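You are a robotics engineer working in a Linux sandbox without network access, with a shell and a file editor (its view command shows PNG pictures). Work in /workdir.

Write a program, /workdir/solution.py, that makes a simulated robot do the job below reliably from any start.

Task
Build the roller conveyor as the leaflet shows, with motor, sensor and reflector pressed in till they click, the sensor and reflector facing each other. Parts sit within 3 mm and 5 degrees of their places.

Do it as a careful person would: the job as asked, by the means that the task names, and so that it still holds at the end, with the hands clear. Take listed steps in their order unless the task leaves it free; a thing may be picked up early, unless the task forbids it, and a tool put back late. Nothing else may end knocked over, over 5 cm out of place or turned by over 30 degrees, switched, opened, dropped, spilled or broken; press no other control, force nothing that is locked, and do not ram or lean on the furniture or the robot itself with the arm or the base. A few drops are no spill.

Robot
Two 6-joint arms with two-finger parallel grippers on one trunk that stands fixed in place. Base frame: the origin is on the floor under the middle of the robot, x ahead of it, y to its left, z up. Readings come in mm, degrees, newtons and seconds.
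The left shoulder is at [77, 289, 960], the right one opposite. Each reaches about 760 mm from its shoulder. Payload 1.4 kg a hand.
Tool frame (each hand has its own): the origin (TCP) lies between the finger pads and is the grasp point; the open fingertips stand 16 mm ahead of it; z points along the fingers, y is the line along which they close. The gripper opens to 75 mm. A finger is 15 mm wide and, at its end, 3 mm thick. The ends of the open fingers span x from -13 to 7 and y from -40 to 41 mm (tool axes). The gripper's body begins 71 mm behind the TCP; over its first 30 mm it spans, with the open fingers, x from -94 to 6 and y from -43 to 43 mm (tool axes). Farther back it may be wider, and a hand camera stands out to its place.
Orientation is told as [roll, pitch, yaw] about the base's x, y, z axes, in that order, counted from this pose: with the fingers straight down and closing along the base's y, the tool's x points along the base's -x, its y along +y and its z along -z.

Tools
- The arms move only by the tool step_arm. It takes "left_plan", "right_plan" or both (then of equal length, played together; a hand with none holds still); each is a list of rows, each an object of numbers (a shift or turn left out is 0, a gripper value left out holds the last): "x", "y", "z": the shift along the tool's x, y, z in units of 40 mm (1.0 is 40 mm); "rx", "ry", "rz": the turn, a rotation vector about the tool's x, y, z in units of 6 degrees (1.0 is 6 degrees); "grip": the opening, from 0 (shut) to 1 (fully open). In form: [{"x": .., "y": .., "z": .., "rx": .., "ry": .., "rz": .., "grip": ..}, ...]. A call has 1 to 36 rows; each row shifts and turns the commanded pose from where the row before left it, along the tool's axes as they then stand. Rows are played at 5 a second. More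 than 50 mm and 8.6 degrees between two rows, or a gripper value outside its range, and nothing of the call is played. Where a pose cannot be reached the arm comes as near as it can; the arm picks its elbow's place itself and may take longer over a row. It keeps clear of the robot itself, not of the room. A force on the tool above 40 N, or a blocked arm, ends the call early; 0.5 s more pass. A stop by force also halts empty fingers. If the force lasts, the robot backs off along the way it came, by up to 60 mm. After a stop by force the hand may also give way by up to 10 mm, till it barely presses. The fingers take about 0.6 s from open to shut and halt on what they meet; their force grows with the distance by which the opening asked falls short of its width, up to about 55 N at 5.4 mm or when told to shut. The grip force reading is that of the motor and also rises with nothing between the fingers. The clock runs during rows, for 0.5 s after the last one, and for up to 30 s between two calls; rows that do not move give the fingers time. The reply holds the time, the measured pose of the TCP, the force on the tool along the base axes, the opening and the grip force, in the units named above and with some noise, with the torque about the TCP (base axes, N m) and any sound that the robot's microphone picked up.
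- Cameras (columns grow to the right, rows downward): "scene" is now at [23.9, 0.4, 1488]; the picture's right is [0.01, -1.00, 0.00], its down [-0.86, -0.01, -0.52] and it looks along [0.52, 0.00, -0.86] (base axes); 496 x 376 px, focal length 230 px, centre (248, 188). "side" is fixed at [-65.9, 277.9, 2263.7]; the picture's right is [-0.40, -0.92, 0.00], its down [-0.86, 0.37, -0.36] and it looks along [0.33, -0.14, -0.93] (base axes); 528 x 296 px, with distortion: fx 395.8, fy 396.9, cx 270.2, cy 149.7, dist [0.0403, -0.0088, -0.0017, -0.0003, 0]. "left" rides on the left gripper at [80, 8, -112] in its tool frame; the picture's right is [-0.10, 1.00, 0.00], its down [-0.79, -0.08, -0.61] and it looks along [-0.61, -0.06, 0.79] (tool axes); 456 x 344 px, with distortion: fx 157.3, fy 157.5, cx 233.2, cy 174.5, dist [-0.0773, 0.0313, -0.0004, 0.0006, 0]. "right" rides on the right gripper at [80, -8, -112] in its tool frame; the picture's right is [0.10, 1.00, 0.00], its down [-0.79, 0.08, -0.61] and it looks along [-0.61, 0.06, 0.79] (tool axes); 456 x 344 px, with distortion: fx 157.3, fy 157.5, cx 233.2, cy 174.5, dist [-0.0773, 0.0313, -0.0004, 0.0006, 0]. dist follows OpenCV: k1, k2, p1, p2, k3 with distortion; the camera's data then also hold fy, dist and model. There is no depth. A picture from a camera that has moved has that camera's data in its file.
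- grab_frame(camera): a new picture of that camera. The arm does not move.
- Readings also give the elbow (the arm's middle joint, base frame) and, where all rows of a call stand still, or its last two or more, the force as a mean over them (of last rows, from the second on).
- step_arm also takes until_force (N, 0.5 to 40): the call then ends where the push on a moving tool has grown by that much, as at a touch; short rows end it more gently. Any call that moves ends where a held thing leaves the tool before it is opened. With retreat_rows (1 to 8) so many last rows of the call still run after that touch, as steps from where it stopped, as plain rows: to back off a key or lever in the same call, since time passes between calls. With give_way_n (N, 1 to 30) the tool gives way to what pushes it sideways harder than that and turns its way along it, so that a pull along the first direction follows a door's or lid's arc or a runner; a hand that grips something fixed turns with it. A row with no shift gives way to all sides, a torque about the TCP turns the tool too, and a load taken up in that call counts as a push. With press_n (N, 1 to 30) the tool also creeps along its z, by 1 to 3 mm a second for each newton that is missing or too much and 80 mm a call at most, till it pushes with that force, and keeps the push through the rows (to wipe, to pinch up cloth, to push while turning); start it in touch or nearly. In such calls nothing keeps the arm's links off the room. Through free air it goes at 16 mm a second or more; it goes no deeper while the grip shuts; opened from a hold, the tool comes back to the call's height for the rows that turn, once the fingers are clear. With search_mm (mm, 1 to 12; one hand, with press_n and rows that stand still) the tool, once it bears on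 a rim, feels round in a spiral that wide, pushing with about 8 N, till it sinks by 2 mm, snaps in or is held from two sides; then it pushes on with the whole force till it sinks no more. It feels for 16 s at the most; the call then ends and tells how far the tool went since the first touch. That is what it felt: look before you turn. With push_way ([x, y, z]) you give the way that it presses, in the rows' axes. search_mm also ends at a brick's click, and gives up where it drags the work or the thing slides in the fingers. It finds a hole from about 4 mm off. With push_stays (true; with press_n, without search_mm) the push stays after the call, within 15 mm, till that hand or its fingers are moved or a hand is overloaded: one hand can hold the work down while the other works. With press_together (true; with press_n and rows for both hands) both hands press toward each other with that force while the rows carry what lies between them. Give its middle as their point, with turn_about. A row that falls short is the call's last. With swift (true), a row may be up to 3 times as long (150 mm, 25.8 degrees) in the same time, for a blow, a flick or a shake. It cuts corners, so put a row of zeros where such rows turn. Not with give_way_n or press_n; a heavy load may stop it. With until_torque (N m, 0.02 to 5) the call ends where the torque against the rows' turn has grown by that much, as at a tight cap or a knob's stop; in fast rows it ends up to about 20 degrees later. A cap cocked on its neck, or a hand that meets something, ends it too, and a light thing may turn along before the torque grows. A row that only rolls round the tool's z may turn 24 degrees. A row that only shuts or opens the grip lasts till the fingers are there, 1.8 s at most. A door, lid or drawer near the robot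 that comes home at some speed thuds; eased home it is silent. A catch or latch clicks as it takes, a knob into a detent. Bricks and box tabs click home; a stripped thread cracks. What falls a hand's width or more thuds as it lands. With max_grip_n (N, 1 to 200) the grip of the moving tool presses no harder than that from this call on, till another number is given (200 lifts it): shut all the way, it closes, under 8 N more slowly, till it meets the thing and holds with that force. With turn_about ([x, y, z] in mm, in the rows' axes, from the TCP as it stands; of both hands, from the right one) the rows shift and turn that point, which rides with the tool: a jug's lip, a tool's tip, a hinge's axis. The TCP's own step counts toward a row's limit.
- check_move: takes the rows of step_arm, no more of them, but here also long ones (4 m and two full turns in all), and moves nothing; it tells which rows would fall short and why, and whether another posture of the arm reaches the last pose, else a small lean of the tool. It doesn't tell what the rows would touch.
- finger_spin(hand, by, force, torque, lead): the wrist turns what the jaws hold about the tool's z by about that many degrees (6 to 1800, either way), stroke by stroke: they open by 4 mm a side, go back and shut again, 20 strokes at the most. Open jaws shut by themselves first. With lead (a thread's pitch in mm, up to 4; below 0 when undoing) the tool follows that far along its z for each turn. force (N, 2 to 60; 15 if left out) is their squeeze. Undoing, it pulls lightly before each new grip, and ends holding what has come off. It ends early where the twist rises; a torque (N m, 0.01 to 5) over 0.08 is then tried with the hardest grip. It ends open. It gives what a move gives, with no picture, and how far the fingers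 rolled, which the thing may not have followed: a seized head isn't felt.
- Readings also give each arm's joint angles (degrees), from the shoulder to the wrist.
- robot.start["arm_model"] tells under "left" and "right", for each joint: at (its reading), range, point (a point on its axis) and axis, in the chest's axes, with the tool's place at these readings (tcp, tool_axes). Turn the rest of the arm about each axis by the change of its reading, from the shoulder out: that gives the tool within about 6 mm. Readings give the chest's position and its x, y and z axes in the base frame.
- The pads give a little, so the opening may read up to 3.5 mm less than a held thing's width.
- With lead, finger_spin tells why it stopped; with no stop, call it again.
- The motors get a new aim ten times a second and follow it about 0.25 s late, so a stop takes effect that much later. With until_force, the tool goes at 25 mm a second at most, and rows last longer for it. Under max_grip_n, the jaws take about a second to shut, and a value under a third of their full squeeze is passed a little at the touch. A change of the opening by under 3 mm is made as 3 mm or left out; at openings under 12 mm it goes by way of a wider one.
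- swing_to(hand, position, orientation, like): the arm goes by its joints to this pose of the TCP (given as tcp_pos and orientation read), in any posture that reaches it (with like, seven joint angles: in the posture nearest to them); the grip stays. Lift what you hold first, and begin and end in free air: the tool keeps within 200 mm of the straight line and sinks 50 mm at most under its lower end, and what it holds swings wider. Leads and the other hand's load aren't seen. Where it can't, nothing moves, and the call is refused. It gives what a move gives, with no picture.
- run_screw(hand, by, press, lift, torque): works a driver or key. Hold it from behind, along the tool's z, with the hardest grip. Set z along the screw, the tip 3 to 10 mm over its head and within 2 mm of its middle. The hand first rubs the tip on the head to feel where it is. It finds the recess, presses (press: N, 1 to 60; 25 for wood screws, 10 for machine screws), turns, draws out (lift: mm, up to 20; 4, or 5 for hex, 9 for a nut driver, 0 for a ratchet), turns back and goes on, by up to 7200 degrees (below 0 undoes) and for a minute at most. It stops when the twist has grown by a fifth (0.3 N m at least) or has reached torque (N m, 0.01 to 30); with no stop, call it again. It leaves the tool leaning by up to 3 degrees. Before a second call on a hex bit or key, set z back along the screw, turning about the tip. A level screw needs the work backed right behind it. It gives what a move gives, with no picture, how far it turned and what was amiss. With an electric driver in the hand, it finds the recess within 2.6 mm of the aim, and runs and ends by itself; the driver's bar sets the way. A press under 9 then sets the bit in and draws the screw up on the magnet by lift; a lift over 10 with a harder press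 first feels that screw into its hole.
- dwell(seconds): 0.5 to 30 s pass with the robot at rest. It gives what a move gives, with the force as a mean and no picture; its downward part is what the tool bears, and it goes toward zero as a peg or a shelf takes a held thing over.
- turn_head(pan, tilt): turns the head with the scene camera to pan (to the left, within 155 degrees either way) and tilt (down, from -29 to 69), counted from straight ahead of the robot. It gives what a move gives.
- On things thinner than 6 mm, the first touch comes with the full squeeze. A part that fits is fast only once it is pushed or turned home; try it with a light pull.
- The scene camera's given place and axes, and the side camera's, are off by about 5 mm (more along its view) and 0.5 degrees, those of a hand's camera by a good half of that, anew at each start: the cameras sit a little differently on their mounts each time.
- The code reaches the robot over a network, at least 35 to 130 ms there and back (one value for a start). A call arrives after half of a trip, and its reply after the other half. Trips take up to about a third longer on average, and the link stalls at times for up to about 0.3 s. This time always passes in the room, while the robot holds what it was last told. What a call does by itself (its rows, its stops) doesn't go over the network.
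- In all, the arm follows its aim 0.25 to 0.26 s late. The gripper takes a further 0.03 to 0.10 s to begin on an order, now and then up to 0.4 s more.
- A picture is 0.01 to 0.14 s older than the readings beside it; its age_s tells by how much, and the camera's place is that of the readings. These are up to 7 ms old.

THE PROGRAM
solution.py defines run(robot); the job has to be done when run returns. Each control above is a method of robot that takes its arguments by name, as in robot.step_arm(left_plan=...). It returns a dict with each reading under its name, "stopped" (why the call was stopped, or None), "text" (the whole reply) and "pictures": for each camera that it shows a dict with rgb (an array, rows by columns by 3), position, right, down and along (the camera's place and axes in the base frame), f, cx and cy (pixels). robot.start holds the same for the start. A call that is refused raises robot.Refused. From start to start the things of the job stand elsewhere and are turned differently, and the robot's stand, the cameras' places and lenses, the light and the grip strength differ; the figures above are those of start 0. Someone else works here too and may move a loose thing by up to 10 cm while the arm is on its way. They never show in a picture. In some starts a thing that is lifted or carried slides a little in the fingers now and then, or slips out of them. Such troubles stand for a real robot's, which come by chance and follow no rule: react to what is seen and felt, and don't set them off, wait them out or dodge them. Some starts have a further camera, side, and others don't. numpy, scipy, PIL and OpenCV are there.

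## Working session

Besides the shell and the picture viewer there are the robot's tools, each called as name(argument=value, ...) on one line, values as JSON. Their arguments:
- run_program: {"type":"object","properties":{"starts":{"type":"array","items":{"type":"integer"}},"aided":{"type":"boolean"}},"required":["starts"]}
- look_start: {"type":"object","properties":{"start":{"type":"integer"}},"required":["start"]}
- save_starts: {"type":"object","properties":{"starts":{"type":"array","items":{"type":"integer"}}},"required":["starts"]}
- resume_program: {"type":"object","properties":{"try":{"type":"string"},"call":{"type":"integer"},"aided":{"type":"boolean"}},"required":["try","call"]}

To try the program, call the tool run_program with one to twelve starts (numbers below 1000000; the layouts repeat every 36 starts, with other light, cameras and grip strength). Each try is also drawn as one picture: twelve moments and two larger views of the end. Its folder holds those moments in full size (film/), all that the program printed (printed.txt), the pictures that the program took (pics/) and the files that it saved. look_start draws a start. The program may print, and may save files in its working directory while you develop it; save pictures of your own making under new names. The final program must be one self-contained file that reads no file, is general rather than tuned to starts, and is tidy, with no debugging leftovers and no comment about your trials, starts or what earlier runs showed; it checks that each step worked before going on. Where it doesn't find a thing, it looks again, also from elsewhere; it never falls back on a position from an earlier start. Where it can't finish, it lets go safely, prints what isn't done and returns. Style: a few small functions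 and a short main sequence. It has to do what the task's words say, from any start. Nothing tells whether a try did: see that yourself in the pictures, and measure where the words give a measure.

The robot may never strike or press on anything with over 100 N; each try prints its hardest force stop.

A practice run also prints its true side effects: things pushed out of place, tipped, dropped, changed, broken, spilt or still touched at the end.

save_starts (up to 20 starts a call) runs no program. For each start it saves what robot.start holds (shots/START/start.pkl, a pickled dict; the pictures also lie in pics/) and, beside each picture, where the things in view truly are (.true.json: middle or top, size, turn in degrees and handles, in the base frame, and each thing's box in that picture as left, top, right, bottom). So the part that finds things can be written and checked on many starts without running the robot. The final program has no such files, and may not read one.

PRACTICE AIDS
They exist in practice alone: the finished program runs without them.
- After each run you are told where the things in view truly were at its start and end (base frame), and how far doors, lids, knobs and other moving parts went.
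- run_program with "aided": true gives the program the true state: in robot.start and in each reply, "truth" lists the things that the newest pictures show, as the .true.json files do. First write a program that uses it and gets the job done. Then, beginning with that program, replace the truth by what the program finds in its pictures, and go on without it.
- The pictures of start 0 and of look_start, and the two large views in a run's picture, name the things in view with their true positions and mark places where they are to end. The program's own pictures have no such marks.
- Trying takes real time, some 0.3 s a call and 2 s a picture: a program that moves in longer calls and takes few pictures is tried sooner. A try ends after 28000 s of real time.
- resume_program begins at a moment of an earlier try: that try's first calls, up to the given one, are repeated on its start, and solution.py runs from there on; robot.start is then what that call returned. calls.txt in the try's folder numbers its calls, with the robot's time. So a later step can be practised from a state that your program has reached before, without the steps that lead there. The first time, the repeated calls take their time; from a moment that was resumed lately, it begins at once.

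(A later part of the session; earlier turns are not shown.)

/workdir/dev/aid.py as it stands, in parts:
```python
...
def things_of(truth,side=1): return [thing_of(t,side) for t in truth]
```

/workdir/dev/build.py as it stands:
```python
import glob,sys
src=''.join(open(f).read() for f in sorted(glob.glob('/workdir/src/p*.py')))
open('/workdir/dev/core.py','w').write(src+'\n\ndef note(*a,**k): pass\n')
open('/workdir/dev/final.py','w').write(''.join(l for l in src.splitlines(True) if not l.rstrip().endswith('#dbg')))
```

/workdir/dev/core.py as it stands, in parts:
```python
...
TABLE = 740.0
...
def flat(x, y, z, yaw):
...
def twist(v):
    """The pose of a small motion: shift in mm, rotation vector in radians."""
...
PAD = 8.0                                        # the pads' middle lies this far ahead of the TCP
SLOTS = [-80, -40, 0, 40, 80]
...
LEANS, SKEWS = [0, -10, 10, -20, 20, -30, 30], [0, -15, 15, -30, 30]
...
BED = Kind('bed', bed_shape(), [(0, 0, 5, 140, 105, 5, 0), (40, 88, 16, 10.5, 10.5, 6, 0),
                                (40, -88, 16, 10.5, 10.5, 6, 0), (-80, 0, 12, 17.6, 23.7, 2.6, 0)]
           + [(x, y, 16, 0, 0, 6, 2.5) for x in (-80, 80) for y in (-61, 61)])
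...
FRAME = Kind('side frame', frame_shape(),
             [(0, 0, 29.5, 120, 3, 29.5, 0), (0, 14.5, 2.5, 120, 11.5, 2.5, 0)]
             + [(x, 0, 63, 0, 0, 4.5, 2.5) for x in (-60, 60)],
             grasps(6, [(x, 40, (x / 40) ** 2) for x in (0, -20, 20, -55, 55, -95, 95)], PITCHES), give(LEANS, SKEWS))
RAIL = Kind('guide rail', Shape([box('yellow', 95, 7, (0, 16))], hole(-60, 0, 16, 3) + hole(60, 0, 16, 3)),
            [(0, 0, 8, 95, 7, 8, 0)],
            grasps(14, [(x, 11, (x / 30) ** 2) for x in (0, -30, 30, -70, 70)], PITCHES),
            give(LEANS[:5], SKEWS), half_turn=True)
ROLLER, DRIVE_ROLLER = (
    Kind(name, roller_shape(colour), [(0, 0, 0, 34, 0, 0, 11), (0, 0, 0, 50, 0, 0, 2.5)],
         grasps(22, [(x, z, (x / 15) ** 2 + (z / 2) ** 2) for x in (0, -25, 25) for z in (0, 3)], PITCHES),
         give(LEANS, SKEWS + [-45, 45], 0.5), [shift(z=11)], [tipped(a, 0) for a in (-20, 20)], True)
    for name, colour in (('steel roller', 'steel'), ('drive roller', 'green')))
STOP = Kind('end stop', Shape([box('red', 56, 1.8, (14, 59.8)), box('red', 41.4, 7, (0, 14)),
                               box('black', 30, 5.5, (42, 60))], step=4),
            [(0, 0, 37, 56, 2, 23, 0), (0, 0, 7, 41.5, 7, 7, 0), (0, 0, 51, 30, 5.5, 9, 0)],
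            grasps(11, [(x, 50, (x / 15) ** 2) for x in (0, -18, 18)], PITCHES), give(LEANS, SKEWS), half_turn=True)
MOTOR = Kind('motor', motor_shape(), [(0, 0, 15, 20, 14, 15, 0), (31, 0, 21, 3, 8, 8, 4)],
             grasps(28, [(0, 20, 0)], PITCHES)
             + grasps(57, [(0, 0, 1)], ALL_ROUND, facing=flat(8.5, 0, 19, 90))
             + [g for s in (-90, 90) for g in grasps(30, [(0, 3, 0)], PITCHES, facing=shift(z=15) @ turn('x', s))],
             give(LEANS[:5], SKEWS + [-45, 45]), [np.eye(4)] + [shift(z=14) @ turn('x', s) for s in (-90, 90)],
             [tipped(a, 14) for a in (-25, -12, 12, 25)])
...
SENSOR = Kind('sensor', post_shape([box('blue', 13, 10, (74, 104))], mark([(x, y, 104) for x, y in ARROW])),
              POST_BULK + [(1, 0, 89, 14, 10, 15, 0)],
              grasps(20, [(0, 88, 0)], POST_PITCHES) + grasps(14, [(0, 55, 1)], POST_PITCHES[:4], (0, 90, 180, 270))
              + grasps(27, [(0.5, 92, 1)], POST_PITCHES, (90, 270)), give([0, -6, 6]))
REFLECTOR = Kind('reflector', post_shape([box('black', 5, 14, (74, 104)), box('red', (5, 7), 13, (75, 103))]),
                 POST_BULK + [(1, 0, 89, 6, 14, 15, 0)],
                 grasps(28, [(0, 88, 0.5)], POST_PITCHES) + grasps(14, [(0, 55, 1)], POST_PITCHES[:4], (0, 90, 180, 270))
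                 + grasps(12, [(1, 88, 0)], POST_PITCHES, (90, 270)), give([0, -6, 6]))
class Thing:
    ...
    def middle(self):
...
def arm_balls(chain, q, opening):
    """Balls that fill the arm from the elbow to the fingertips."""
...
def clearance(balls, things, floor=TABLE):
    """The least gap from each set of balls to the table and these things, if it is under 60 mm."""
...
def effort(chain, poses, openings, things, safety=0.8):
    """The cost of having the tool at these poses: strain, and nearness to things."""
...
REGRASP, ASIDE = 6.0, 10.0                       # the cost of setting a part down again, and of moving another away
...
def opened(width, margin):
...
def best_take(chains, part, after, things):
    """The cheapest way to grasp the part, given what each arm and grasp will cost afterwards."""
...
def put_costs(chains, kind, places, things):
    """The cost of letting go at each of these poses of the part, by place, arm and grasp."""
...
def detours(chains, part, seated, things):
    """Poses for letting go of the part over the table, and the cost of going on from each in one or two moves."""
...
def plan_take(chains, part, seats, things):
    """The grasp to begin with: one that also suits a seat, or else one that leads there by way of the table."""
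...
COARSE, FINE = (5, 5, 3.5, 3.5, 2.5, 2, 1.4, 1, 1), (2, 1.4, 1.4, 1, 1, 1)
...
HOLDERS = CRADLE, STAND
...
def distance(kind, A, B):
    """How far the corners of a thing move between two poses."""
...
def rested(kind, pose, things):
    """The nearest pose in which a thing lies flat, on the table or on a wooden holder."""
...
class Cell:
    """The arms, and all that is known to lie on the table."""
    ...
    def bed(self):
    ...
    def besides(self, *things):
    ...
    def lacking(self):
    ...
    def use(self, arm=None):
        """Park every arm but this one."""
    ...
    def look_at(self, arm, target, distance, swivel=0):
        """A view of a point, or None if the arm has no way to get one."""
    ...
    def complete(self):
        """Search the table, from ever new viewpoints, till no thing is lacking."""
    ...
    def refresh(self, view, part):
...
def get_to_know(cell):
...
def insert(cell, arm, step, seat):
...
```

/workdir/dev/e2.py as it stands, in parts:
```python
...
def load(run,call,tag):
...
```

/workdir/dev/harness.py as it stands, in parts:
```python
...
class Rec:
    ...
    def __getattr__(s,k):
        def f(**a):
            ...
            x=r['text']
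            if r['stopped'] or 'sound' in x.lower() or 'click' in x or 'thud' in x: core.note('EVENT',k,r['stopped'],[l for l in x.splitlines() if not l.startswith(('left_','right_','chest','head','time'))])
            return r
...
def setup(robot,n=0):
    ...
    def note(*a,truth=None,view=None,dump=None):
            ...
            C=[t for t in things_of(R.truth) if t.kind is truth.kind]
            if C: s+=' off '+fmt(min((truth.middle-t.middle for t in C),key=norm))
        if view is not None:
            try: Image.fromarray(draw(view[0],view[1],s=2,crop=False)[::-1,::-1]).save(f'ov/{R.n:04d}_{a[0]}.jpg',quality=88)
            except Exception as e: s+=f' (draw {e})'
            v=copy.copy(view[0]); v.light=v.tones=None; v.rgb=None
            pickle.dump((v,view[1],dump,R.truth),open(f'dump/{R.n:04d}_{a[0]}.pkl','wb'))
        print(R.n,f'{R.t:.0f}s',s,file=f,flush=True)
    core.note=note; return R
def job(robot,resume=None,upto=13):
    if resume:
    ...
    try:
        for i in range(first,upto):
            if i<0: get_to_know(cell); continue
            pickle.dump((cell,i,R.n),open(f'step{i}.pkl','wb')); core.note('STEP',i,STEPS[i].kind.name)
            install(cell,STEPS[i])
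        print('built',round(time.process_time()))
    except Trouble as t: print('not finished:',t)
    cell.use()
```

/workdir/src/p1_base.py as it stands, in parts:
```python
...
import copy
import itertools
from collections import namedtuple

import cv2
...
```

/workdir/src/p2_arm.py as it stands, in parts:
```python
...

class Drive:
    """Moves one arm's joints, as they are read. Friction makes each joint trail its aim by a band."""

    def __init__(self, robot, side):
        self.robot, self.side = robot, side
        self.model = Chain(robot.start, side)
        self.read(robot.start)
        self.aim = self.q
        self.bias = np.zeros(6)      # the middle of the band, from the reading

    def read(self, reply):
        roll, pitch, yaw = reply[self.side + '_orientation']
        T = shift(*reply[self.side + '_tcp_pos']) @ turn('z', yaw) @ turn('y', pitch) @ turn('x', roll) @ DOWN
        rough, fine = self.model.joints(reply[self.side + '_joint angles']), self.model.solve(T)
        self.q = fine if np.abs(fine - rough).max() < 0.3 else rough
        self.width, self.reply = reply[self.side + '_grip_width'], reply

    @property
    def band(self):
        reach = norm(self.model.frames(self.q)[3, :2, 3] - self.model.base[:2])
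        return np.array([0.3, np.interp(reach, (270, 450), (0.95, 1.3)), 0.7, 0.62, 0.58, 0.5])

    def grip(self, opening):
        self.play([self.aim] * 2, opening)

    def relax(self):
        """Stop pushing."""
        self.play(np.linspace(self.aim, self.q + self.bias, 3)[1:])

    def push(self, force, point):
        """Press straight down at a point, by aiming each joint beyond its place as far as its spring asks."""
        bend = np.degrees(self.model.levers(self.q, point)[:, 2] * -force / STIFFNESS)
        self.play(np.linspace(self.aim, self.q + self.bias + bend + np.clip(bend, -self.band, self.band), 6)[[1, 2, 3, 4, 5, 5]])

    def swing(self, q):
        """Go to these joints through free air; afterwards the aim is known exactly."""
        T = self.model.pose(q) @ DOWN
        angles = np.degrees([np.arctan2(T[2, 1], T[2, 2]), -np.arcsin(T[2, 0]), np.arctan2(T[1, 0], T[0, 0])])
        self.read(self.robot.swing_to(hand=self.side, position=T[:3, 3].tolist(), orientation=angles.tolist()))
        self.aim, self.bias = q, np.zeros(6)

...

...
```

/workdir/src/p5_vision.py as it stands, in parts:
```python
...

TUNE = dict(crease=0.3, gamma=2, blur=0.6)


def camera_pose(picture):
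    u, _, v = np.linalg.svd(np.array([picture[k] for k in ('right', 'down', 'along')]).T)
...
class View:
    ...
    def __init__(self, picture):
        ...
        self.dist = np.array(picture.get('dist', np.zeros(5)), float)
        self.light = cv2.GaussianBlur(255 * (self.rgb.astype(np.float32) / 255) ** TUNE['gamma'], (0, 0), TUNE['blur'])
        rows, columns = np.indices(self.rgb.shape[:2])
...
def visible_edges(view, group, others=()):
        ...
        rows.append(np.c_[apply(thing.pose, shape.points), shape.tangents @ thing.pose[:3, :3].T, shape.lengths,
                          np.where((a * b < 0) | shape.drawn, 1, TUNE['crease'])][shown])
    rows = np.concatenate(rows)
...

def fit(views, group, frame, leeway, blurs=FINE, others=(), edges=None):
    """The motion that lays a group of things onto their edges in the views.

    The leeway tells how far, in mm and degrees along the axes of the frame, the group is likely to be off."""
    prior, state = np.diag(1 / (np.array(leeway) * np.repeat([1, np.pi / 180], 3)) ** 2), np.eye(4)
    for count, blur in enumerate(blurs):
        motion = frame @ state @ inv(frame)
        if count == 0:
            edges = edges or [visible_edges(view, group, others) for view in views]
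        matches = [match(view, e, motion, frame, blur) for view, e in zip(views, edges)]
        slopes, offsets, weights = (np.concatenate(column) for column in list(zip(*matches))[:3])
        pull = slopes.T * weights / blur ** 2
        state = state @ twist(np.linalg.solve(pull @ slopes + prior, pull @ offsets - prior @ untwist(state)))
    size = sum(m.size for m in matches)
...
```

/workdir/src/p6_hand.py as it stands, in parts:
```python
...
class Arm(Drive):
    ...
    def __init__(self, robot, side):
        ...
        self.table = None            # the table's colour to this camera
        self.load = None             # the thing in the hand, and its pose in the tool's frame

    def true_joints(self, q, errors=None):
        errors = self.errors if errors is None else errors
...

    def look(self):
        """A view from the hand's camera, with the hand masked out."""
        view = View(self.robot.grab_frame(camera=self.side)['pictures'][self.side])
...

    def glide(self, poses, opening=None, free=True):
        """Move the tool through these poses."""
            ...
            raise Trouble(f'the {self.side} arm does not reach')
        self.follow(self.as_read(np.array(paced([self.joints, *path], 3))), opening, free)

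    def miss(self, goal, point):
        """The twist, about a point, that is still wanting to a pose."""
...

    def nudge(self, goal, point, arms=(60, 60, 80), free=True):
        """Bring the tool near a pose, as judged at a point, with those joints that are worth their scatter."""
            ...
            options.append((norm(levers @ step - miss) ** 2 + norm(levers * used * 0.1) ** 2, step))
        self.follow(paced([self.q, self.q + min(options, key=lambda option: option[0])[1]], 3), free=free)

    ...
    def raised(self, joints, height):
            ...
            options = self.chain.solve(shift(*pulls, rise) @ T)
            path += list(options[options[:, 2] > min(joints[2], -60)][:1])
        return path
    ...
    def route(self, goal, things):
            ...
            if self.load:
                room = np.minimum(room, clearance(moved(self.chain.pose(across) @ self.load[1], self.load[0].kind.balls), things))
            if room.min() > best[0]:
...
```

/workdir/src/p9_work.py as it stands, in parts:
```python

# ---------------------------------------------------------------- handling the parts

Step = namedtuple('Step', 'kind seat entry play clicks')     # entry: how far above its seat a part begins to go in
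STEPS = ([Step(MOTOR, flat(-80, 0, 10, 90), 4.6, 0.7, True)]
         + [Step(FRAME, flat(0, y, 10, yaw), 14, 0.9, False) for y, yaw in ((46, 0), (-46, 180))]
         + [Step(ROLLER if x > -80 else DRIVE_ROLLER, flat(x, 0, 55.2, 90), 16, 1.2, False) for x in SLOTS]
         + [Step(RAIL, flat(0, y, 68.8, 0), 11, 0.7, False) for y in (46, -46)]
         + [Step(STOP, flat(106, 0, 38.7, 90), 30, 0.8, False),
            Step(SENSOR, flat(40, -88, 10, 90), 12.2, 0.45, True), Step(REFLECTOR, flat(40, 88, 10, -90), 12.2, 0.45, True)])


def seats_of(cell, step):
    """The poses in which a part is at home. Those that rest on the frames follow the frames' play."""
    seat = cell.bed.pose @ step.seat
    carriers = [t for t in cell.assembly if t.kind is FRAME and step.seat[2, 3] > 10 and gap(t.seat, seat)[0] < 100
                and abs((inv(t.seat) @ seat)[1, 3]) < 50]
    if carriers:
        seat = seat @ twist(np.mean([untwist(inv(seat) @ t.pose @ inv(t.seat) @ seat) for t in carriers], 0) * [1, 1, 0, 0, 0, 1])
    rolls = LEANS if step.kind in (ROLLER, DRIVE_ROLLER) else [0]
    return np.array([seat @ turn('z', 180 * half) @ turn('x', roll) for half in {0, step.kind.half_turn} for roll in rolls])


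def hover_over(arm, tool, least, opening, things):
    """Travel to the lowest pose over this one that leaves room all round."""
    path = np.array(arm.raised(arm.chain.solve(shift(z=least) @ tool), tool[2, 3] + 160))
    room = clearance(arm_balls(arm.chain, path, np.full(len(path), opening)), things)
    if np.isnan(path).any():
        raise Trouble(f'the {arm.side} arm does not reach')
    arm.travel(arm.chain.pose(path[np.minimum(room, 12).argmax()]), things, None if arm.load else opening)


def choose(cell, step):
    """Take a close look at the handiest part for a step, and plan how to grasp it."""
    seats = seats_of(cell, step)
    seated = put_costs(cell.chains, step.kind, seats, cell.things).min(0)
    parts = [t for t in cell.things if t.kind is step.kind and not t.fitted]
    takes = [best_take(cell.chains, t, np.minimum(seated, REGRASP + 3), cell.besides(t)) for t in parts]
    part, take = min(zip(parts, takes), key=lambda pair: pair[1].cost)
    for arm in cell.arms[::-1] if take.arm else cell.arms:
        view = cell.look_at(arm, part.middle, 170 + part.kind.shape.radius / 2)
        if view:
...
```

View /workdir/view/a.png

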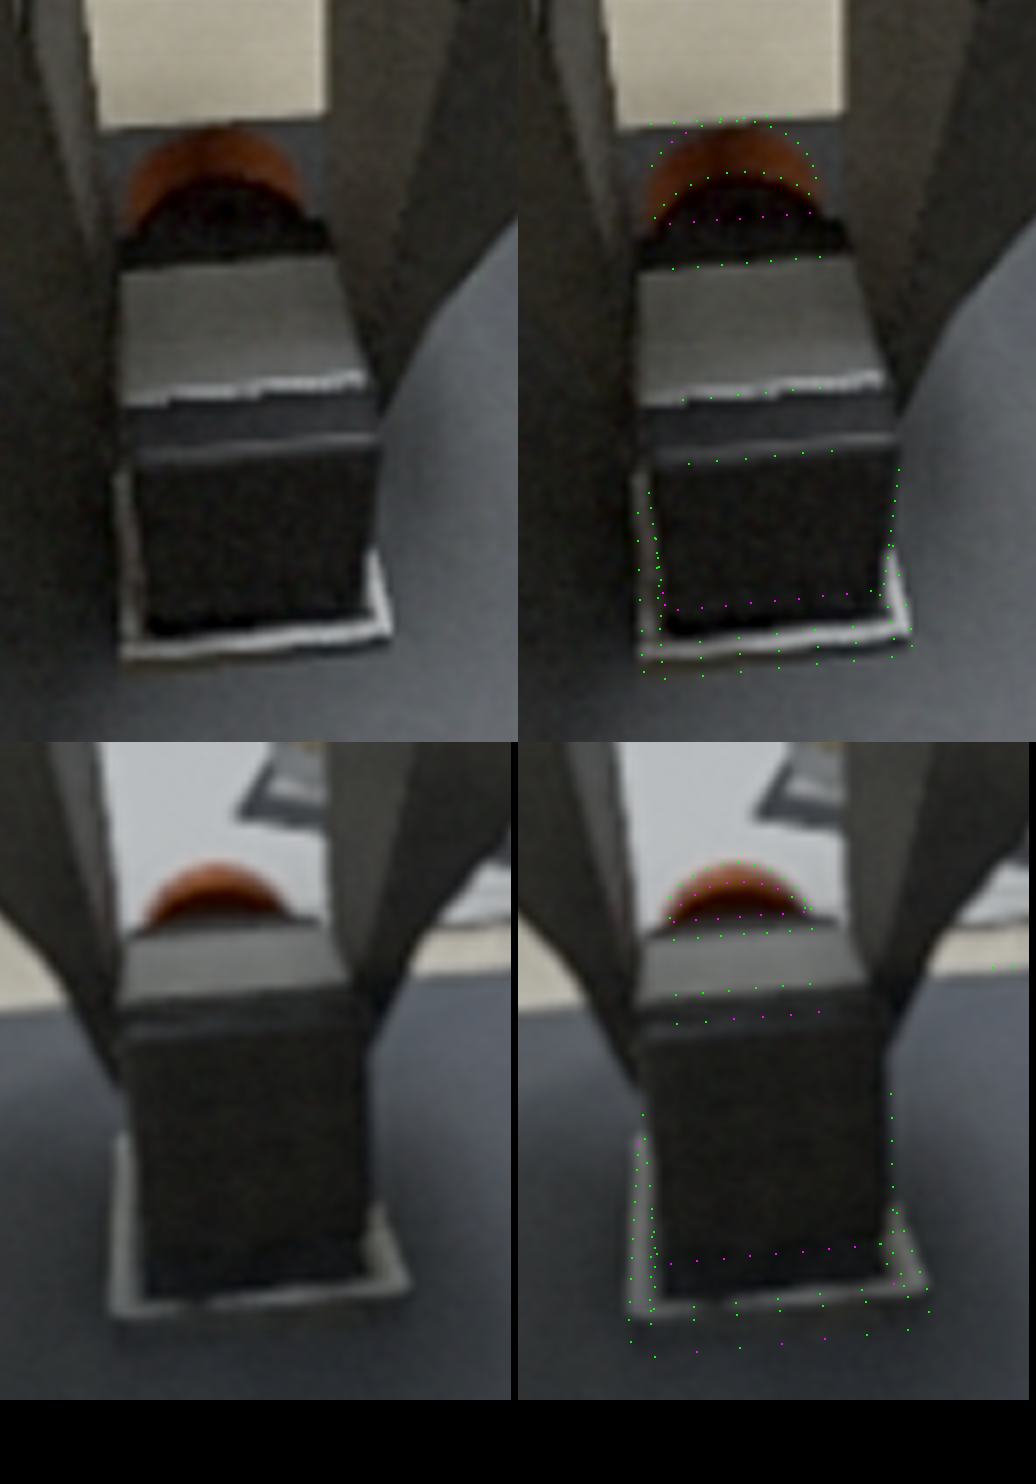

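```bash
cd /workdir
python - <<'E'
import re
p='/workdir/src/p2_arm.py'; s=open(p).read()
i=s.index('class Drive:')
s=s[:i]+'''class Drive:
    """Moves one arm's joints, as they are read. Friction makes each joint trail its aim by a band."""

    def __init__(self, robot, side):
        self.robot, self.side = robot, side
        self.model = Chain(robot.start, side)
        self.read(robot.start)
        self.aim = self.q
        self.bias = np.zeros(6)      # the middle of the band, from the reading
        self.clicked = False

    def read(self, reply):
        roll, pitch, yaw = reply[self.side + '_orientation']
        T = shift(*reply[self.side + '_tcp_pos']) @ turn('z', yaw) @ turn('y', pitch) @ turn('x', roll) @ DOWN
        rough, fine = self.model.joints(reply[self.side + '_joint angles']), self.model.solve(T)
        self.q = fine if np.abs(fine - rough).max() < 0.3 else rough
        self.width = reply[self.side + '_grip_width']

    @property
    def band(self):
        reach = norm(self.model.frames(self.q)[3, :2, 3] - self.model.base[:2])
        return np.array([0.3, np.interp(reach, (270, 450), (0.95, 1.3)), 0.7, 0.62, 0.58, 0.5])

    def grip(self, opening):
        self.play([self.aim] * 2, opening)

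    def relax(self):
        """Stop pushing."""
        self.play(np.linspace(self.aim, self.q + self.bias, 3)[1:])

    def bend(self, force, point):
        """How far the joints' springs bend when a point that rides with the tool pushes with this force."""
        return np.degrees(self.model.levers(self.q, apply(self.model.pose(self.q), point[None])[0])[:, :3] @ force / STIFFNESS)

    def push(self, bend):
        """Press on what the tool touches, by aiming each joint beyond its place."""
        aim = self.q + self.bias + bend + np.clip(3 * bend, -self.band, self.band)
        self.play(np.linspace(self.aim, aim, 6)[[1, 2, 3, 4, 5, 5]])

    def swing(self, q):
        """Go to these joints through free air; afterwards the aim is known exactly."""
        T = self.model.pose(q) @ DOWN
        angles = np.degrees([np.arctan2(T[2, 1], T[2, 2]), -np.arcsin(T[2, 0]), np.arctan2(T[1, 0], T[0, 0])])
        self.read(self.robot.swing_to(hand=self.side, position=T[:3, 3].tolist(), orientation=angles.tolist()))
        self.aim, self.bias = q, np.zeros(6)

    def play(self, aims, opening=None):
        """Send the aim through these joint vectors, one row each or more where a step is too long."""
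        rows, last = [], self.aim
        for aim in np.clip(aims, self.model.low + 1, self.model.high - 1):
            poses = self.model.pose(np.linspace(last, aim, 9))
            mm, degrees = 8 * np.max([gap(A, B) for A, B in zip(poses, poses[1:])], 0)
            count = int(max(mm / 45, degrees / 8, np.abs(aim - last).max() / 9)) + 1
            rows += list(np.linspace(last, aim, count + 1)[1:])
            last = aim
        for first in range(0, len(rows), 36):
            part = np.array([self.aim] + rows[first:first + 36])
            poses = self.model.pose(part)
            steps = [untwist(T) / np.repeat([40, np.radians(6)], 3) for T in inv(poses[:-1]) @ poses[1:]]
            plan = [dict(zip(('x', 'y', 'z', 'rx', 'ry', 'rz'), s.tolist())) for s in steps]
            if opening is not None:
                plan[0]['grip'] = float(opening) / 75
            reply = self.robot.step_arm(**{self.side + '_plan': plan})
            self.read(reply)
            self.aim = part[-1]
            self.clicked |= bool(re.search('heard:.*(snap|click)', reply['text']))
            trace(self, part, reply)  #dbg
            if reply['stopped'] or 'out of reach' in reply['text']:
                self.aim, self.bias = self.q, np.zeros(6)
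                raise Trouble(f'the {self.side} arm was held up')

    def follow(self, path, opening=None, bend=None):
        """Lead the joints along a path, each aim ahead of its joint by the band. In free air, learn where that lies."""
        band, before, last, aims = self.band, self.q, self.q, []
        lead = np.clip(self.aim - self.bias - self.q, -0.5 * band, 0.5 * band)
        for q in path:
            goes = np.abs(q - last) > [0.03, 0.04, 0.04, 0.06, 0.06, 0.08]
            lead, last = np.where(goes, np.sign(q - last) * band, lead), np.where(goes, q, last)
            aims.append(last + lead + self.bias + (0 if bend is None else bend))
        self.play(aims + aims[-1:], opening)
        if bend is None:
            ahead = self.aim - self.q
            went = ((self.q - before) * lead > 0) & (np.abs(self.q - before) > 0.1) & (np.abs(lead) >= band)
            self.bias = np.clip(self.bias + 0.4 * went * (ahead - lead - self.bias), ahead - 1.4 * band, ahead + 1.4 * band)
'''
open(p,'w').write(s)
p='/workdir/src/p1_base.py'; s=open(p).read()
s=s.replace('import itertools\n','import itertools\nimport re\n'); open(p,'w').write(s)

p='/workdir/src/p5_vision.py'; s=open(p).read()
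s=s.replace("TUNE = dict(crease=0.3, gamma=2, blur=0.6)\n\n\n","")
s=s.replace("** TUNE['gamma'], (0, 0), TUNE['blur'])","** 2, (0, 0), 0.6)").replace("TUNE['crease']","0.3")
s=s.replace('''def fit(views, group, frame, leeway, blurs=FINE, others=(), edges=None):
    """The motion that lays a group of things onto their edges in the views.

    The leeway tells how far, in mm and degrees along the axes of the frame, the group is likely to be off."""''','''def fit(views, group, frame, leeway, blurs=FINE, others=(), edges=None, spent=np.eye(4)):
    """The motion that lays a group of things onto their edges in the views.

    The leeway tells how far, in mm and degrees along the axes of the frame, the group is likely to be off;
    an earlier motion may have spent some of it."""''')
s=s.replace('''    for count, blur in enumerate(blurs):
        motion = frame @ state @ inv(frame)
        if count == 0:
            edges = edges or [visible_edges(view, group, others) for view in views]
        matches = [match(view, e, motion, frame, blur) for view, e in zip(views, edges)]''','''    edges, spent = edges or [visible_edges(view, group, others) for view in views], inv(frame) @ spent @ frame
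    for blur in blurs:
        matches = [match(view, e, frame @ state @ inv(frame), frame, blur) for view, e in zip(views, edges)]''')
s=s.replace("prior @ untwist(state)))","prior @ untwist(state @ spent)))")
open(p,'w').write(s)

p='/workdir/src/p6_hand.py'; s=open(p).read()
s=s.replace("        self.load = None             # the thing in the hand, and its pose in the tool's frame\n",
"        self.load = None             # the thing in the hand\n        self.grasped = self.hold = None      # its pose in the tool's frame, at first and now\n")
s=s.replace("def glide(self, poses, opening=None, free=True):","def glide(self, poses, bend=None):").replace("paced([self.joints, *path], 3))), opening, free)","paced([self.joints, *path], 3))), bend=bend)")
s=s.replace("def nudge(self, goal, point, arms=(60, 60, 80), free=True):","def nudge(self, goal, point, arms):").replace(", 3), free=free)",", 3))")
s=s.replace("@ self.load[1], self.load[0].kind.balls)","@ self.hold, self.load.kind.balls)")
open(p,'w').write(s)

p='/workdir/dev/build.py'; s=open(p).read()
s=s.replace("def note(*a,**k): pass\\n","def note(*a,**k): pass\\ndef trace(*a,**k): pass\\n"); open(p,'w').write(s)
p='/workdir/dev/harness.py'; s=open(p).read()
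s=s.replace("""if r['stopped'] or 'sound' in x.lower() or 'click' in x or 'thud' in x: core.note('EVENT',k,r['stopped'],[l for l in x.splitlines() if not l.startswith(('left_','right_','chest','head','time'))])""",
"""odd=[l for l in x.splitlines() if l.strip() and not l.startswith(('left_','right_','chest','head pan','time','left joints','right joints','stops so far'))]
            if odd and k!='grab_frame': core.note('EVENT',k,odd)""")
s=s.replace("v.light=v.tones=None; v.rgb=None","v.light=v.tones=None")
s=s.replace("    core.note=note; return R","""    g=open('trace.txt','w')
    def trace(a,part,r):
        z=lambda v:' '.join(f'{x:.2f}' for x in v)
        print(R.n,a.side[0],len(part)-1,'q',z(a.q),'lag',z(a.aim-a.q),'bias',z(a.bias),'F',r[a.side+'_force'],'w',a.width,file=g,flush=True)
        if r['stopped'] or 'out of reach' in r['text']: print(part.round(1),file=g,flush=True)
    core.note=note; core.trace=trace; core.print=lambda *a:None; return R""")
s=s.replace("""            if C: s+=' off '+fmt(min((truth.middle-t.middle for t in C),key=norm))""","""            if C: s+=' off '+fmt(min((truth.middle-t.middle for t in C),key=norm))
        if view is not None and a[0] in('bed','check'):
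            T=things_of(R.truth); part=view[1][0]; bed=next(t for t in view[1] if t.kind is BED)
            tb=[t for t in T if t.kind is BED]; tp=[t for t in T if t.kind is part.kind]
            if tb and tp:
                tp=min(tp,key=lambda t:norm(t.middle-part.middle)); t=apply(inv(tb[0].pose),tp.middle[None])[0]
                s+=' true '+fmt(t)+' err '+fmt(apply(inv(bed.pose),part.middle[None])[0]-t)""")
open(p,'w').write(s)
E
python - <<'E'
import sys; sys.path.insert(0,'/workdir/dev')
import pickle
from harness import *
cell,_,_=pickle.load(open('/workdir/runs/017_start0/step0.pkl','rb'))
for a in cell.arms: print(a.model.low,a.model.high,a.model.links.round(1),a.model.base)
E
```

```text
[-173.  -88.  -88. -178.  -88. -118.] [148. 118.  85.  -2.  88. 118.] [[ 2.000e+01 -0.000e+00  0.000e+00]
 [ 1.000e-01 -0.000e+00  2.640e+02]
 [ 2.449e+02  0.000e+00  6.000e+01]
 [ 0.000e+00  0.000e+00 -7.400e+01]
 [-4.400e+01  0.000e+00 -1.663e+02]] [ 60.  300.1 960.2]
[-148.  -88.  -88. -178.  -88. -118.] [173. 118.  85.  -2.  88. 118.] [[ 2.000e+01  0.000e+00  0.000e+00]
 [-1.000e-01 -0.000e+00  2.640e+02]
 [ 2.450e+02 -0.000e+00  6.000e+01]
 [ 0.000e+00  0.000e+00 -7.390e+01]
 [-4.390e+01 -0.000e+00 -1.663e+02]] [  60.  -299.9  960.2]
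```

```bash
cd /workdir; python - <<'E'
p='/workdir/src/p6_hand.py'; s=open(p).read()
s=s.replace("            path += list(options[options[:, 2] > min(joints[2], -60)][:1])",
"            path += list(np.clip(options[options[:, 2] > min(joints[2], -60)][:1], self.chain.low + 4, self.chain.high - 4))")
s=s.replace('''    def miss(self, goal, point):''','''    def pressing(self, force):
        """The bend of the joints that makes the held part push with this force."""
        return self.bend(np.array(force, float), self.hold[:3, 3])

    def miss(self, goal, point):''')
s=s.replace('''    def look(self):
        """A view from''','''    @property
    def held(self):
        return self.pose @ self.hold

    def look(self):
        """A view from''')
open(p,'w').write(s)

open('/workdir/src/p9_work.py','w').write('''

# ---------------------------------------------------------------- handling the parts

Step = namedtuple('Step', 'kind seat entry play tilt')      # entry: how far above its seat a part begins to go in
STEPS = ([Step(MOTOR, flat(-80, 0, 10, 90), 5.5, 1.0, 4.5)]
         + [Step(FRAME, flat(0, y, 10, yaw), 14, 0.9, 0) for y, yaw in ((46, 0), (-46, 180))]
         + [Step(ROLLER if x > -80 else DRIVE_ROLLER, flat(x, 0, 55.2, 90), 16, 1.2, 0) for x in SLOTS]
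         + [Step(RAIL, flat(0, y, 68.8, 0), 11, 0.7, 0) for y in (46, -46)]
         + [Step(STOP, flat(106, 0, 38.7, 90), 30, 0.8, 0),
            Step(SENSOR, flat(40, -88, 10, 90), 12.2, 1.0, 8), Step(REFLECTOR, flat(40, 88, 10, -90), 12.2, 1.0, 8)])


def seats_of(cell, step):
    """The poses in which a part is at home. Those that rest on the frames follow the frames' play."""
    seat = cell.bed.pose @ step.seat
    carriers = [t for t in cell.assembly if t.kind is FRAME and step.seat[2, 3] > 10 and abs((inv(t.seat) @ seat)[1, 3]) < 50]
    if carriers:
        seat = seat @ twist(np.mean([untwist(inv(seat) @ t.pose @ inv(t.seat) @ seat) for t in carriers], 0) * [1, 1, 0, 0, 0, 1])
    rolls = LEANS if step.kind in (ROLLER, DRIVE_ROLLER) else [0]
    return np.array([seat @ turn('z', 180 * half) @ turn('x', roll) for half in {0, step.kind.half_turn} for roll in rolls])


def hover_over(arm, tool, least, opening, things):
    """Travel to the lowest pose over this one that leaves room all round."""
    path = np.array(arm.raised(arm.chain.solve(shift(z=least) @ tool), tool[2, 3] + 160))
    if np.isnan(path).any():
        raise Trouble(f'the {arm.side} arm does not reach')
    room = clearance(arm_balls(arm.chain, path, np.full(len(path), opening)), things)
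    arm.travel(arm.chain.pose(path[np.minimum(room, 12).argmax()]), things, None if arm.load else opening)


def lower(arm, tool, height, bend=None):
    """Move straight to a height over a tool pose."""
    arm.glide(shift(z=np.linspace(arm.pose[2, 3] - tool[2, 3], height, 4)[1:]) @ tool, bend)


def choose(cell, step):
    """Take a close look at the handiest part for a step, and plan how to grasp it."""
    seats = seats_of(cell, step)
    seated = put_costs(cell.chains, step.kind, seats, cell.things).min(0)
    parts = [t for t in cell.things if t.kind is step.kind and not t.fitted]
    takes = [best_take(cell.chains, t, np.minimum(seated, REGRASP + 3), cell.besides(t)) for t in parts]
    part, take = min(zip(parts, takes), key=lambda pair: pair[1].cost)
    for arm in cell.arms[::-1] if take.arm else cell.arms:
        view = cell.look_at(arm, part.middle, 170 + part.kind.shape.radius / 2)
        if view:
            cell.refresh(view, part)
            break
    if set(cell.lacking()) - set(HOLDERS):
        raise Trouble('something has been moved')
    take = plan_take(cell.chains, part, seats, cell.besides(part))
    note('take', part.kind.name, take.cost, take.arm, take.grasp, take.opening)  #dbg
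    if take.tool is None:
        raise Trouble(f'no way to grasp the {part.kind.name}')
    return part, take


def facing(point, along, across):
    """A frame at a point with its z along one direction and its y about along another."""
    z = along / norm(along)
    x = np.cross(across, z) / norm(np.cross(across, z))
    T = shift(*point)
    T[:3, :3] = np.c_[x, np.cross(z, x), z]
    return T


def close_in(cell, arm, part, take):
    """Bring the open fingers round a part, looking as the hand comes down."""
    planned, views = inv(part.pose) @ take.tool, []
    hover_over(arm, take.tool, 65, take.opening, cell.things)
    for height in (32, 0, None):
        views.append(cell.look(arm))
        for some in (views[-1:], views):
            found = fit(some, [part], shift(*part.middle), (4, 4, 2, 0.5, 0.5, 4), COARSE[2:], cell.besides(part))
            note('close', height, found.quality, found.size, untwist(shift(*-part.middle) @ found.motion @ shift(*part.middle)), view=(views[-1], [part]) if len(some) == 1 else None)  #dbg
            if found.quality < 0.3:
                raise Trouble(f'the {part.kind.name} is not where it was')
        part.pose = found.motion @ part.pose
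        tool = part.pose @ planned
        if height is not None:
            lower(arm, tool, height)
        arm.settle(shift(z=height or 0) @ tool, tool[:3, 3], 2 if height is None else 1.6, (30, 30, 30))
    return tool


def pick(cell, part, take):
    """Grasp a part, see how it sits in the fingers, and lift it."""
    arm, kind = cell.use(cell.arms[take.arm]), part.kind
    tool = close_in(cell, arm, part, take)
    arm.grip(0)
    note('gripped', arm.width, kind.widths[take.grasp], arm.miss(tool, tool[:3, 3]))  #dbg
    if not -5 < arm.width - kind.widths[take.grasp] < 2:
        raise Trouble(f'the {kind.name} is not in the fingers as it should be')
    view = cell.look(arm)
    arm.hold = arm.grasped = twist(untwist(inv(arm.pose) @ tool) * [1, 0, 1, 0, 1, 0]) @ inv(kind.grips[take.grasp])
    pads = (arm.pose @ shift(z=PAD))[:3, 3]
    refit(arm, part, view, facing(pads, pads - view.pose[:3, 3], arm.pose[:3, 1]), (2, 1, 0.15, 1, 1, 1), cell.besides(part))
    cell.things.remove(part)
    arm.load, arm.grasped = part, arm.hold
    arm.rise(45)
    sight_load(arm, cell.look(arm))
    return arm


def refit(arm, part, view, frame, leeway, others=()):
    part.pose = arm.held
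    found = fit([view], [part], frame, leeway, COARSE[2:] + FINE[-1:], others, spent=arm.held @ inv(arm.pose @ arm.grasped))
    note('load', found.quality, found.size, untwist(inv(frame) @ found.motion @ arm.held @ inv(arm.pose @ arm.grasped) @ frame), arm.width, view=(view, [Thing(part.kind, found.motion @ part.pose)]))  #dbg
    if found.quality < 0.3:
        raise Trouble(f'the {part.kind.name} does not show in the fingers')
    part.pose = found.motion @ part.pose
    arm.hold = inv(arm.pose) @ part.pose


def sight_load(arm, view, others=()):
    """Measure how far the part has slid down or swung round between the pads."""
    closing = arm.pose[:3, 1]
    frame = facing((arm.pose @ shift(z=PAD))[:3, 3], [0, 0, 1] - closing[2] * closing, closing)
    refit(arm, arm.load, view, frame, (0.2, 0.3, 3, 0.4, 3, 0.4), others)


def let_go(cell, arm):
    part, arm.load = arm.load, None
    cell.things.append(part)
    arm.relax()
    arm.grip(opened(arm.width + 1.5, 4))
    arm.rise(50)


def set_down(cell, arm, place):
    """Lower the held part onto the table till it touches, and let go."""
    hover_over(arm, place @ inv(arm.hold), 35, arm.width, cell.things)
    sight_load(arm, cell.look(arm))
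    tool = place @ inv(arm.hold)
    lower(arm, tool, 6)
    arm.settle(shift(z=5) @ tool, tool[:3, 3], 2, (60, 60, 80))
    for depth in (2, 6, 10):
        lower(arm, tool, -depth, 0)
        note('down', depth, arm.miss(tool, tool[:3, 3]))  #dbg
        if arm.pose[2, 3] > tool[2, 3] - depth + 3:
            break
    arm.load.pose = rested(arm.load.kind, place, [])
    let_go(cell, arm)


def sight_seat(cell, arm, seat):
    """Where a seat lies for this arm, from one picture of it and the held part."""
    view, assembly = cell.look(arm), cell.assembly
    sight_load(arm, view, assembly)
    found = fit([view], assembly, seat, (3, 3, 3, 1, 1, 1), COARSE[2:] + FINE[-1:], [arm.load, *cell.besides(*assembly)])
    note('bed', found.quality, found.size, untwist(inv(seat) @ found.motion @ seat), view=(view, [arm.load] + [Thing(t.kind, found.motion @ t.pose) for t in assembly]))  #dbg
    if found.quality < 0.35:
        raise Trouble('the bed is not where it was')
    return found.motion @ seat


def line_up(cell, arm, step, seat, offset):
    """Hold the part just over its entry, at an offset from its seat. Return the seat as seen from there."""
    levers = 30, 30, max(25, 0.65 * step.kind.shape.corners[:, 0].max())
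    while True:
        seen = sight_seat(cell, arm, seat)
        tool = shift(z=step.entry) @ seen @ offset @ inv(arm.hold)
        height = arm.held[2, 3] - seen[2, 3] - step.entry
        if height > 14:
            lower(arm, tool, 9)
        else:
            arm.settle(shift(z=4) @ tool, arm.held[:3, 3], step.play + 0.3, levers)
            note('aimed', arm.miss(shift(z=4) @ tool, arm.held[:3, 3]))  #dbg
            return seen


def drop_in(cell, arm, step, seat, attempt):
    """Lower the held part straight into its seat, on later attempts a little aside."""
    offset = shift(*np.array([np.cos(2.4 * attempt), 0.5 * np.sin(2.4 * attempt)]) * 0.6 * np.sqrt(max(attempt - 1, 0)))
    seen = line_up(cell, arm, step, seat, offset)
    lower(arm, seen @ offset @ inv(arm.hold), step.entry - 5, 0)
    note('lowered', untwist(inv(seen) @ arm.held), step.entry)  #dbg
    if arm.held[2, 3] - seen[2, 3] < step.entry - 2.2:
        lower(arm, seen @ inv(arm.hold), -4, 0)
        note('home', untwist(inv(seen) @ arm.held))  #dbg
        seen = sight_seat(cell, arm, seat)
        note('seated', untwist(inv(seen) @ arm.held), distance(step.kind, arm.held, seen))  #dbg
        return np.abs(np.diff([apply(T, step.kind.shape.corners)[:, 2] for T in (arm.held, seen)], axis=0)).max() < 3.5


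def slide_in(cell, arm, step, seat, attempt):
    """Set the part's foot down with a corner in its socket, slide it into that corner, and stand it up."""
    corners = np.array([45, 135, 225, 315])
    offsets = turn('z', corners) @ shift(-4 - attempt // 4) @ turn('y', step.tilt) @ turn('z', -corners)
    ways = (seat @ turn('z', corners))[:, :3, 0]
    cost = effort(arm.chain, shift(z=step.entry) @ seat @ offsets @ inv(arm.hold), arm.width, cell.things, 0)
    cost -= 4 * ways @ (seat[:3, 3] - arm.chain.base) / 500
    best = np.argsort(cost)[attempt % max(1, min(np.isfinite(cost).sum(), 2))]
    note('corner', cost, best)  #dbg
    seen = line_up(cell, arm, step, seat, offsets[best])
    lower(arm, seen @ offsets[best] @ inv(arm.hold), step.entry - 3, 0)
    landed = arm.held[2, 3]
    note('landed', untwist(inv(seen) @ arm.held), step.entry)  #dbg
    arm.push(arm.pressing(2 * ways[best] - [0, 0, 2.2]))
    note('slid', untwist(inv(seen) @ arm.held))  #dbg
    upright = shift(*arm.held[:3, 3] - seen[:3, 3]) @ seen
    turns = [arm.held @ twist(share * untwist(inv(arm.held) @ upright)) @ inv(arm.hold) for share in (0.33, 0.67, 1)]
    arm.glide(turns, arm.pressing(0.7 * ways[best] - [0, 0, 3]))
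    note('upright', untwist(inv(seen) @ arm.held))  #dbg
    arm.push(arm.pressing((0, 0, -5)))
    note('sunk', untwist(inv(seen) @ arm.held))  #dbg
    return arm.held[2, 3] < max(landed, seen[2, 3] + step.entry) - 0.35 * step.entry and press_home(arm)


def press_home(arm):
    """Press on the held part, harder and harder, till it clicks."""
    try:
        for force in (12, 18, 24, 30):
            if not arm.clicked:
                arm.push(arm.pressing((0, 0, -force)))
                note('press', force, arm.held[2, 3])  #dbg
    except Trouble:
        pass
    return arm.clicked


def insert(cell, arm, step, seat):
    """Put the held part into its seat. Where it stays on a rim, lift it and try again."""
    hover_over(arm, seat @ inv(arm.hold), step.entry + 25, arm.width, cell.things)
    arm.clicked = False
    for attempt in range(12):
        if (slide_in if step.tilt else drop_in)(cell, arm, step, seat, attempt):
            return
        arm.relax()
        arm.rise(seat[2, 3] + step.entry + 8 - arm.held[2, 3])
    raise Trouble(f'the {step.kind.name} does not go in')


def check(cell, arm, part, seat):
    """Measure a part against the bed, and count it as fitted if it is at home."""
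    view, assembly = cell.look(arm), cell.assembly
    view.pose = inv(fit([view], assembly, seat, (3, 3, 3, 1, 1, 1), COARSE[2:], cell.besides(*assembly)).motion) @ view.pose
    part.pose = seat
    found = fit([view], [part], seat, (1, 1, 0.5, 0.5, 0.5, 1), COARSE[2:], cell.besides(part))
    part.pose, part.seat = found.motion @ seat, seat
    part.fitted = found.quality > 0.35 and distance(part.kind, part.pose, seat) < 3.5
    note('check', part.fitted, found.quality, found.size, untwist(inv(seat) @ part.pose), view=(view, [part] + assembly))  #dbg


def deliver(cell, arm, step):
    """Take the held part to its seat, or to a place on the table from which a better grasp leads there."""
    part, seats = arm.load, seats_of(cell, step)
    tool, opening = inv(arm.hold), opened(arm.width, 4)
    direct = effort(arm.chain, seats @ tool, opening, cell.things, 0)
    if direct.min() > REGRASP:
        seated = put_costs(cell.chains, part.kind, seats, cell.things).min(0)
        places, onward, _ = detours(cell.chains, part, seated, cell.things)
        indirect = onward + effort(arm.chain, places @ tool, opening, cell.things, 0)
        note('detour', direct.min(), indirect.min())  #dbg
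        if indirect.min() < direct.min():
            return set_down(cell, arm, places[indirect.argmin()])
    if np.isinf(direct.min()):
        raise Trouble(f'no way to put the {part.kind.name} down')
    insert(cell, arm, step, seats[direct.argmin()])
    let_go(cell, arm)
    check(cell, arm, part, seats[direct.argmin()])


def recover(cell):
    """After a mishap: get the hands up, and keep in them only what is really there."""
    for arm in cell.arms:
        if arm.pose[2, 3] < TABLE + 130:
            arm.relax()
            if not arm.load and arm.width < 70:
                arm.grip(opened(arm.width, 5))
            arm.rise(60)
        if arm.load and arm.width < 1.5:
            arm.load = None


def install(cell, step):
    goal = len(cell.assembly) + 1
    for _ in range(10):
        try:
            arm = next((arm for arm in cell.arms if arm.load), None)
            if not arm:
                cell.complete()
                arm = pick(cell, *choose(cell, step))
            deliver(cell, arm, step)
        except Trouble as trouble:
            print('trying again:', trouble)
            note('TROUBLE', trouble)  #dbg
            recover(cell)
        if len(cell.assembly) == goal:
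            return
    raise Trouble(f'the {step.kind.name} is not in its place')


def run(robot):
    cell = Cell(robot)
    try:
        get_to_know(cell)
        for step in STEPS:
            install(cell, step)
        print('the conveyor is built')
    except Trouble as trouble:
        print('not finished:', trouble)
    cell.use()
''')
p='/workdir/dev/harness.py'; s=open(p).read()
s=s.replace("def job(robot,resume=None,upto=13):","def job(robot,resume=None,upto=13,troubles=4):")
s=s.replace("    try:\n        for i in range(first,upto):","""    rec=core.recover; count=[0]
    def recover(c):
        count[0]+=1
        if count[0]>troubles: raise SystemError('too many troubles')
        rec(c)
    core.recover=recover
    try:
        for i in range(first,upto):""")
s=s.replace("            install(cell,STEPS[i])","            count[0]=0; install(cell,STEPS[i])")
s=s.replace("    except Trouble as t: print('not finished:',t)\n","    except (Trouble,SystemError) as t: print('not finished:',i,t); return\n")
open(p,'w').write(s)
E
cd dev; python build.py && python -c "import core" && cat > ../solution.py <<'E'
import sys; sys.path.insert(0,'/workdir/dev')
from harness import job
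def run(robot): job(robot,troubles=3)
E
```

```text
(no output)
```

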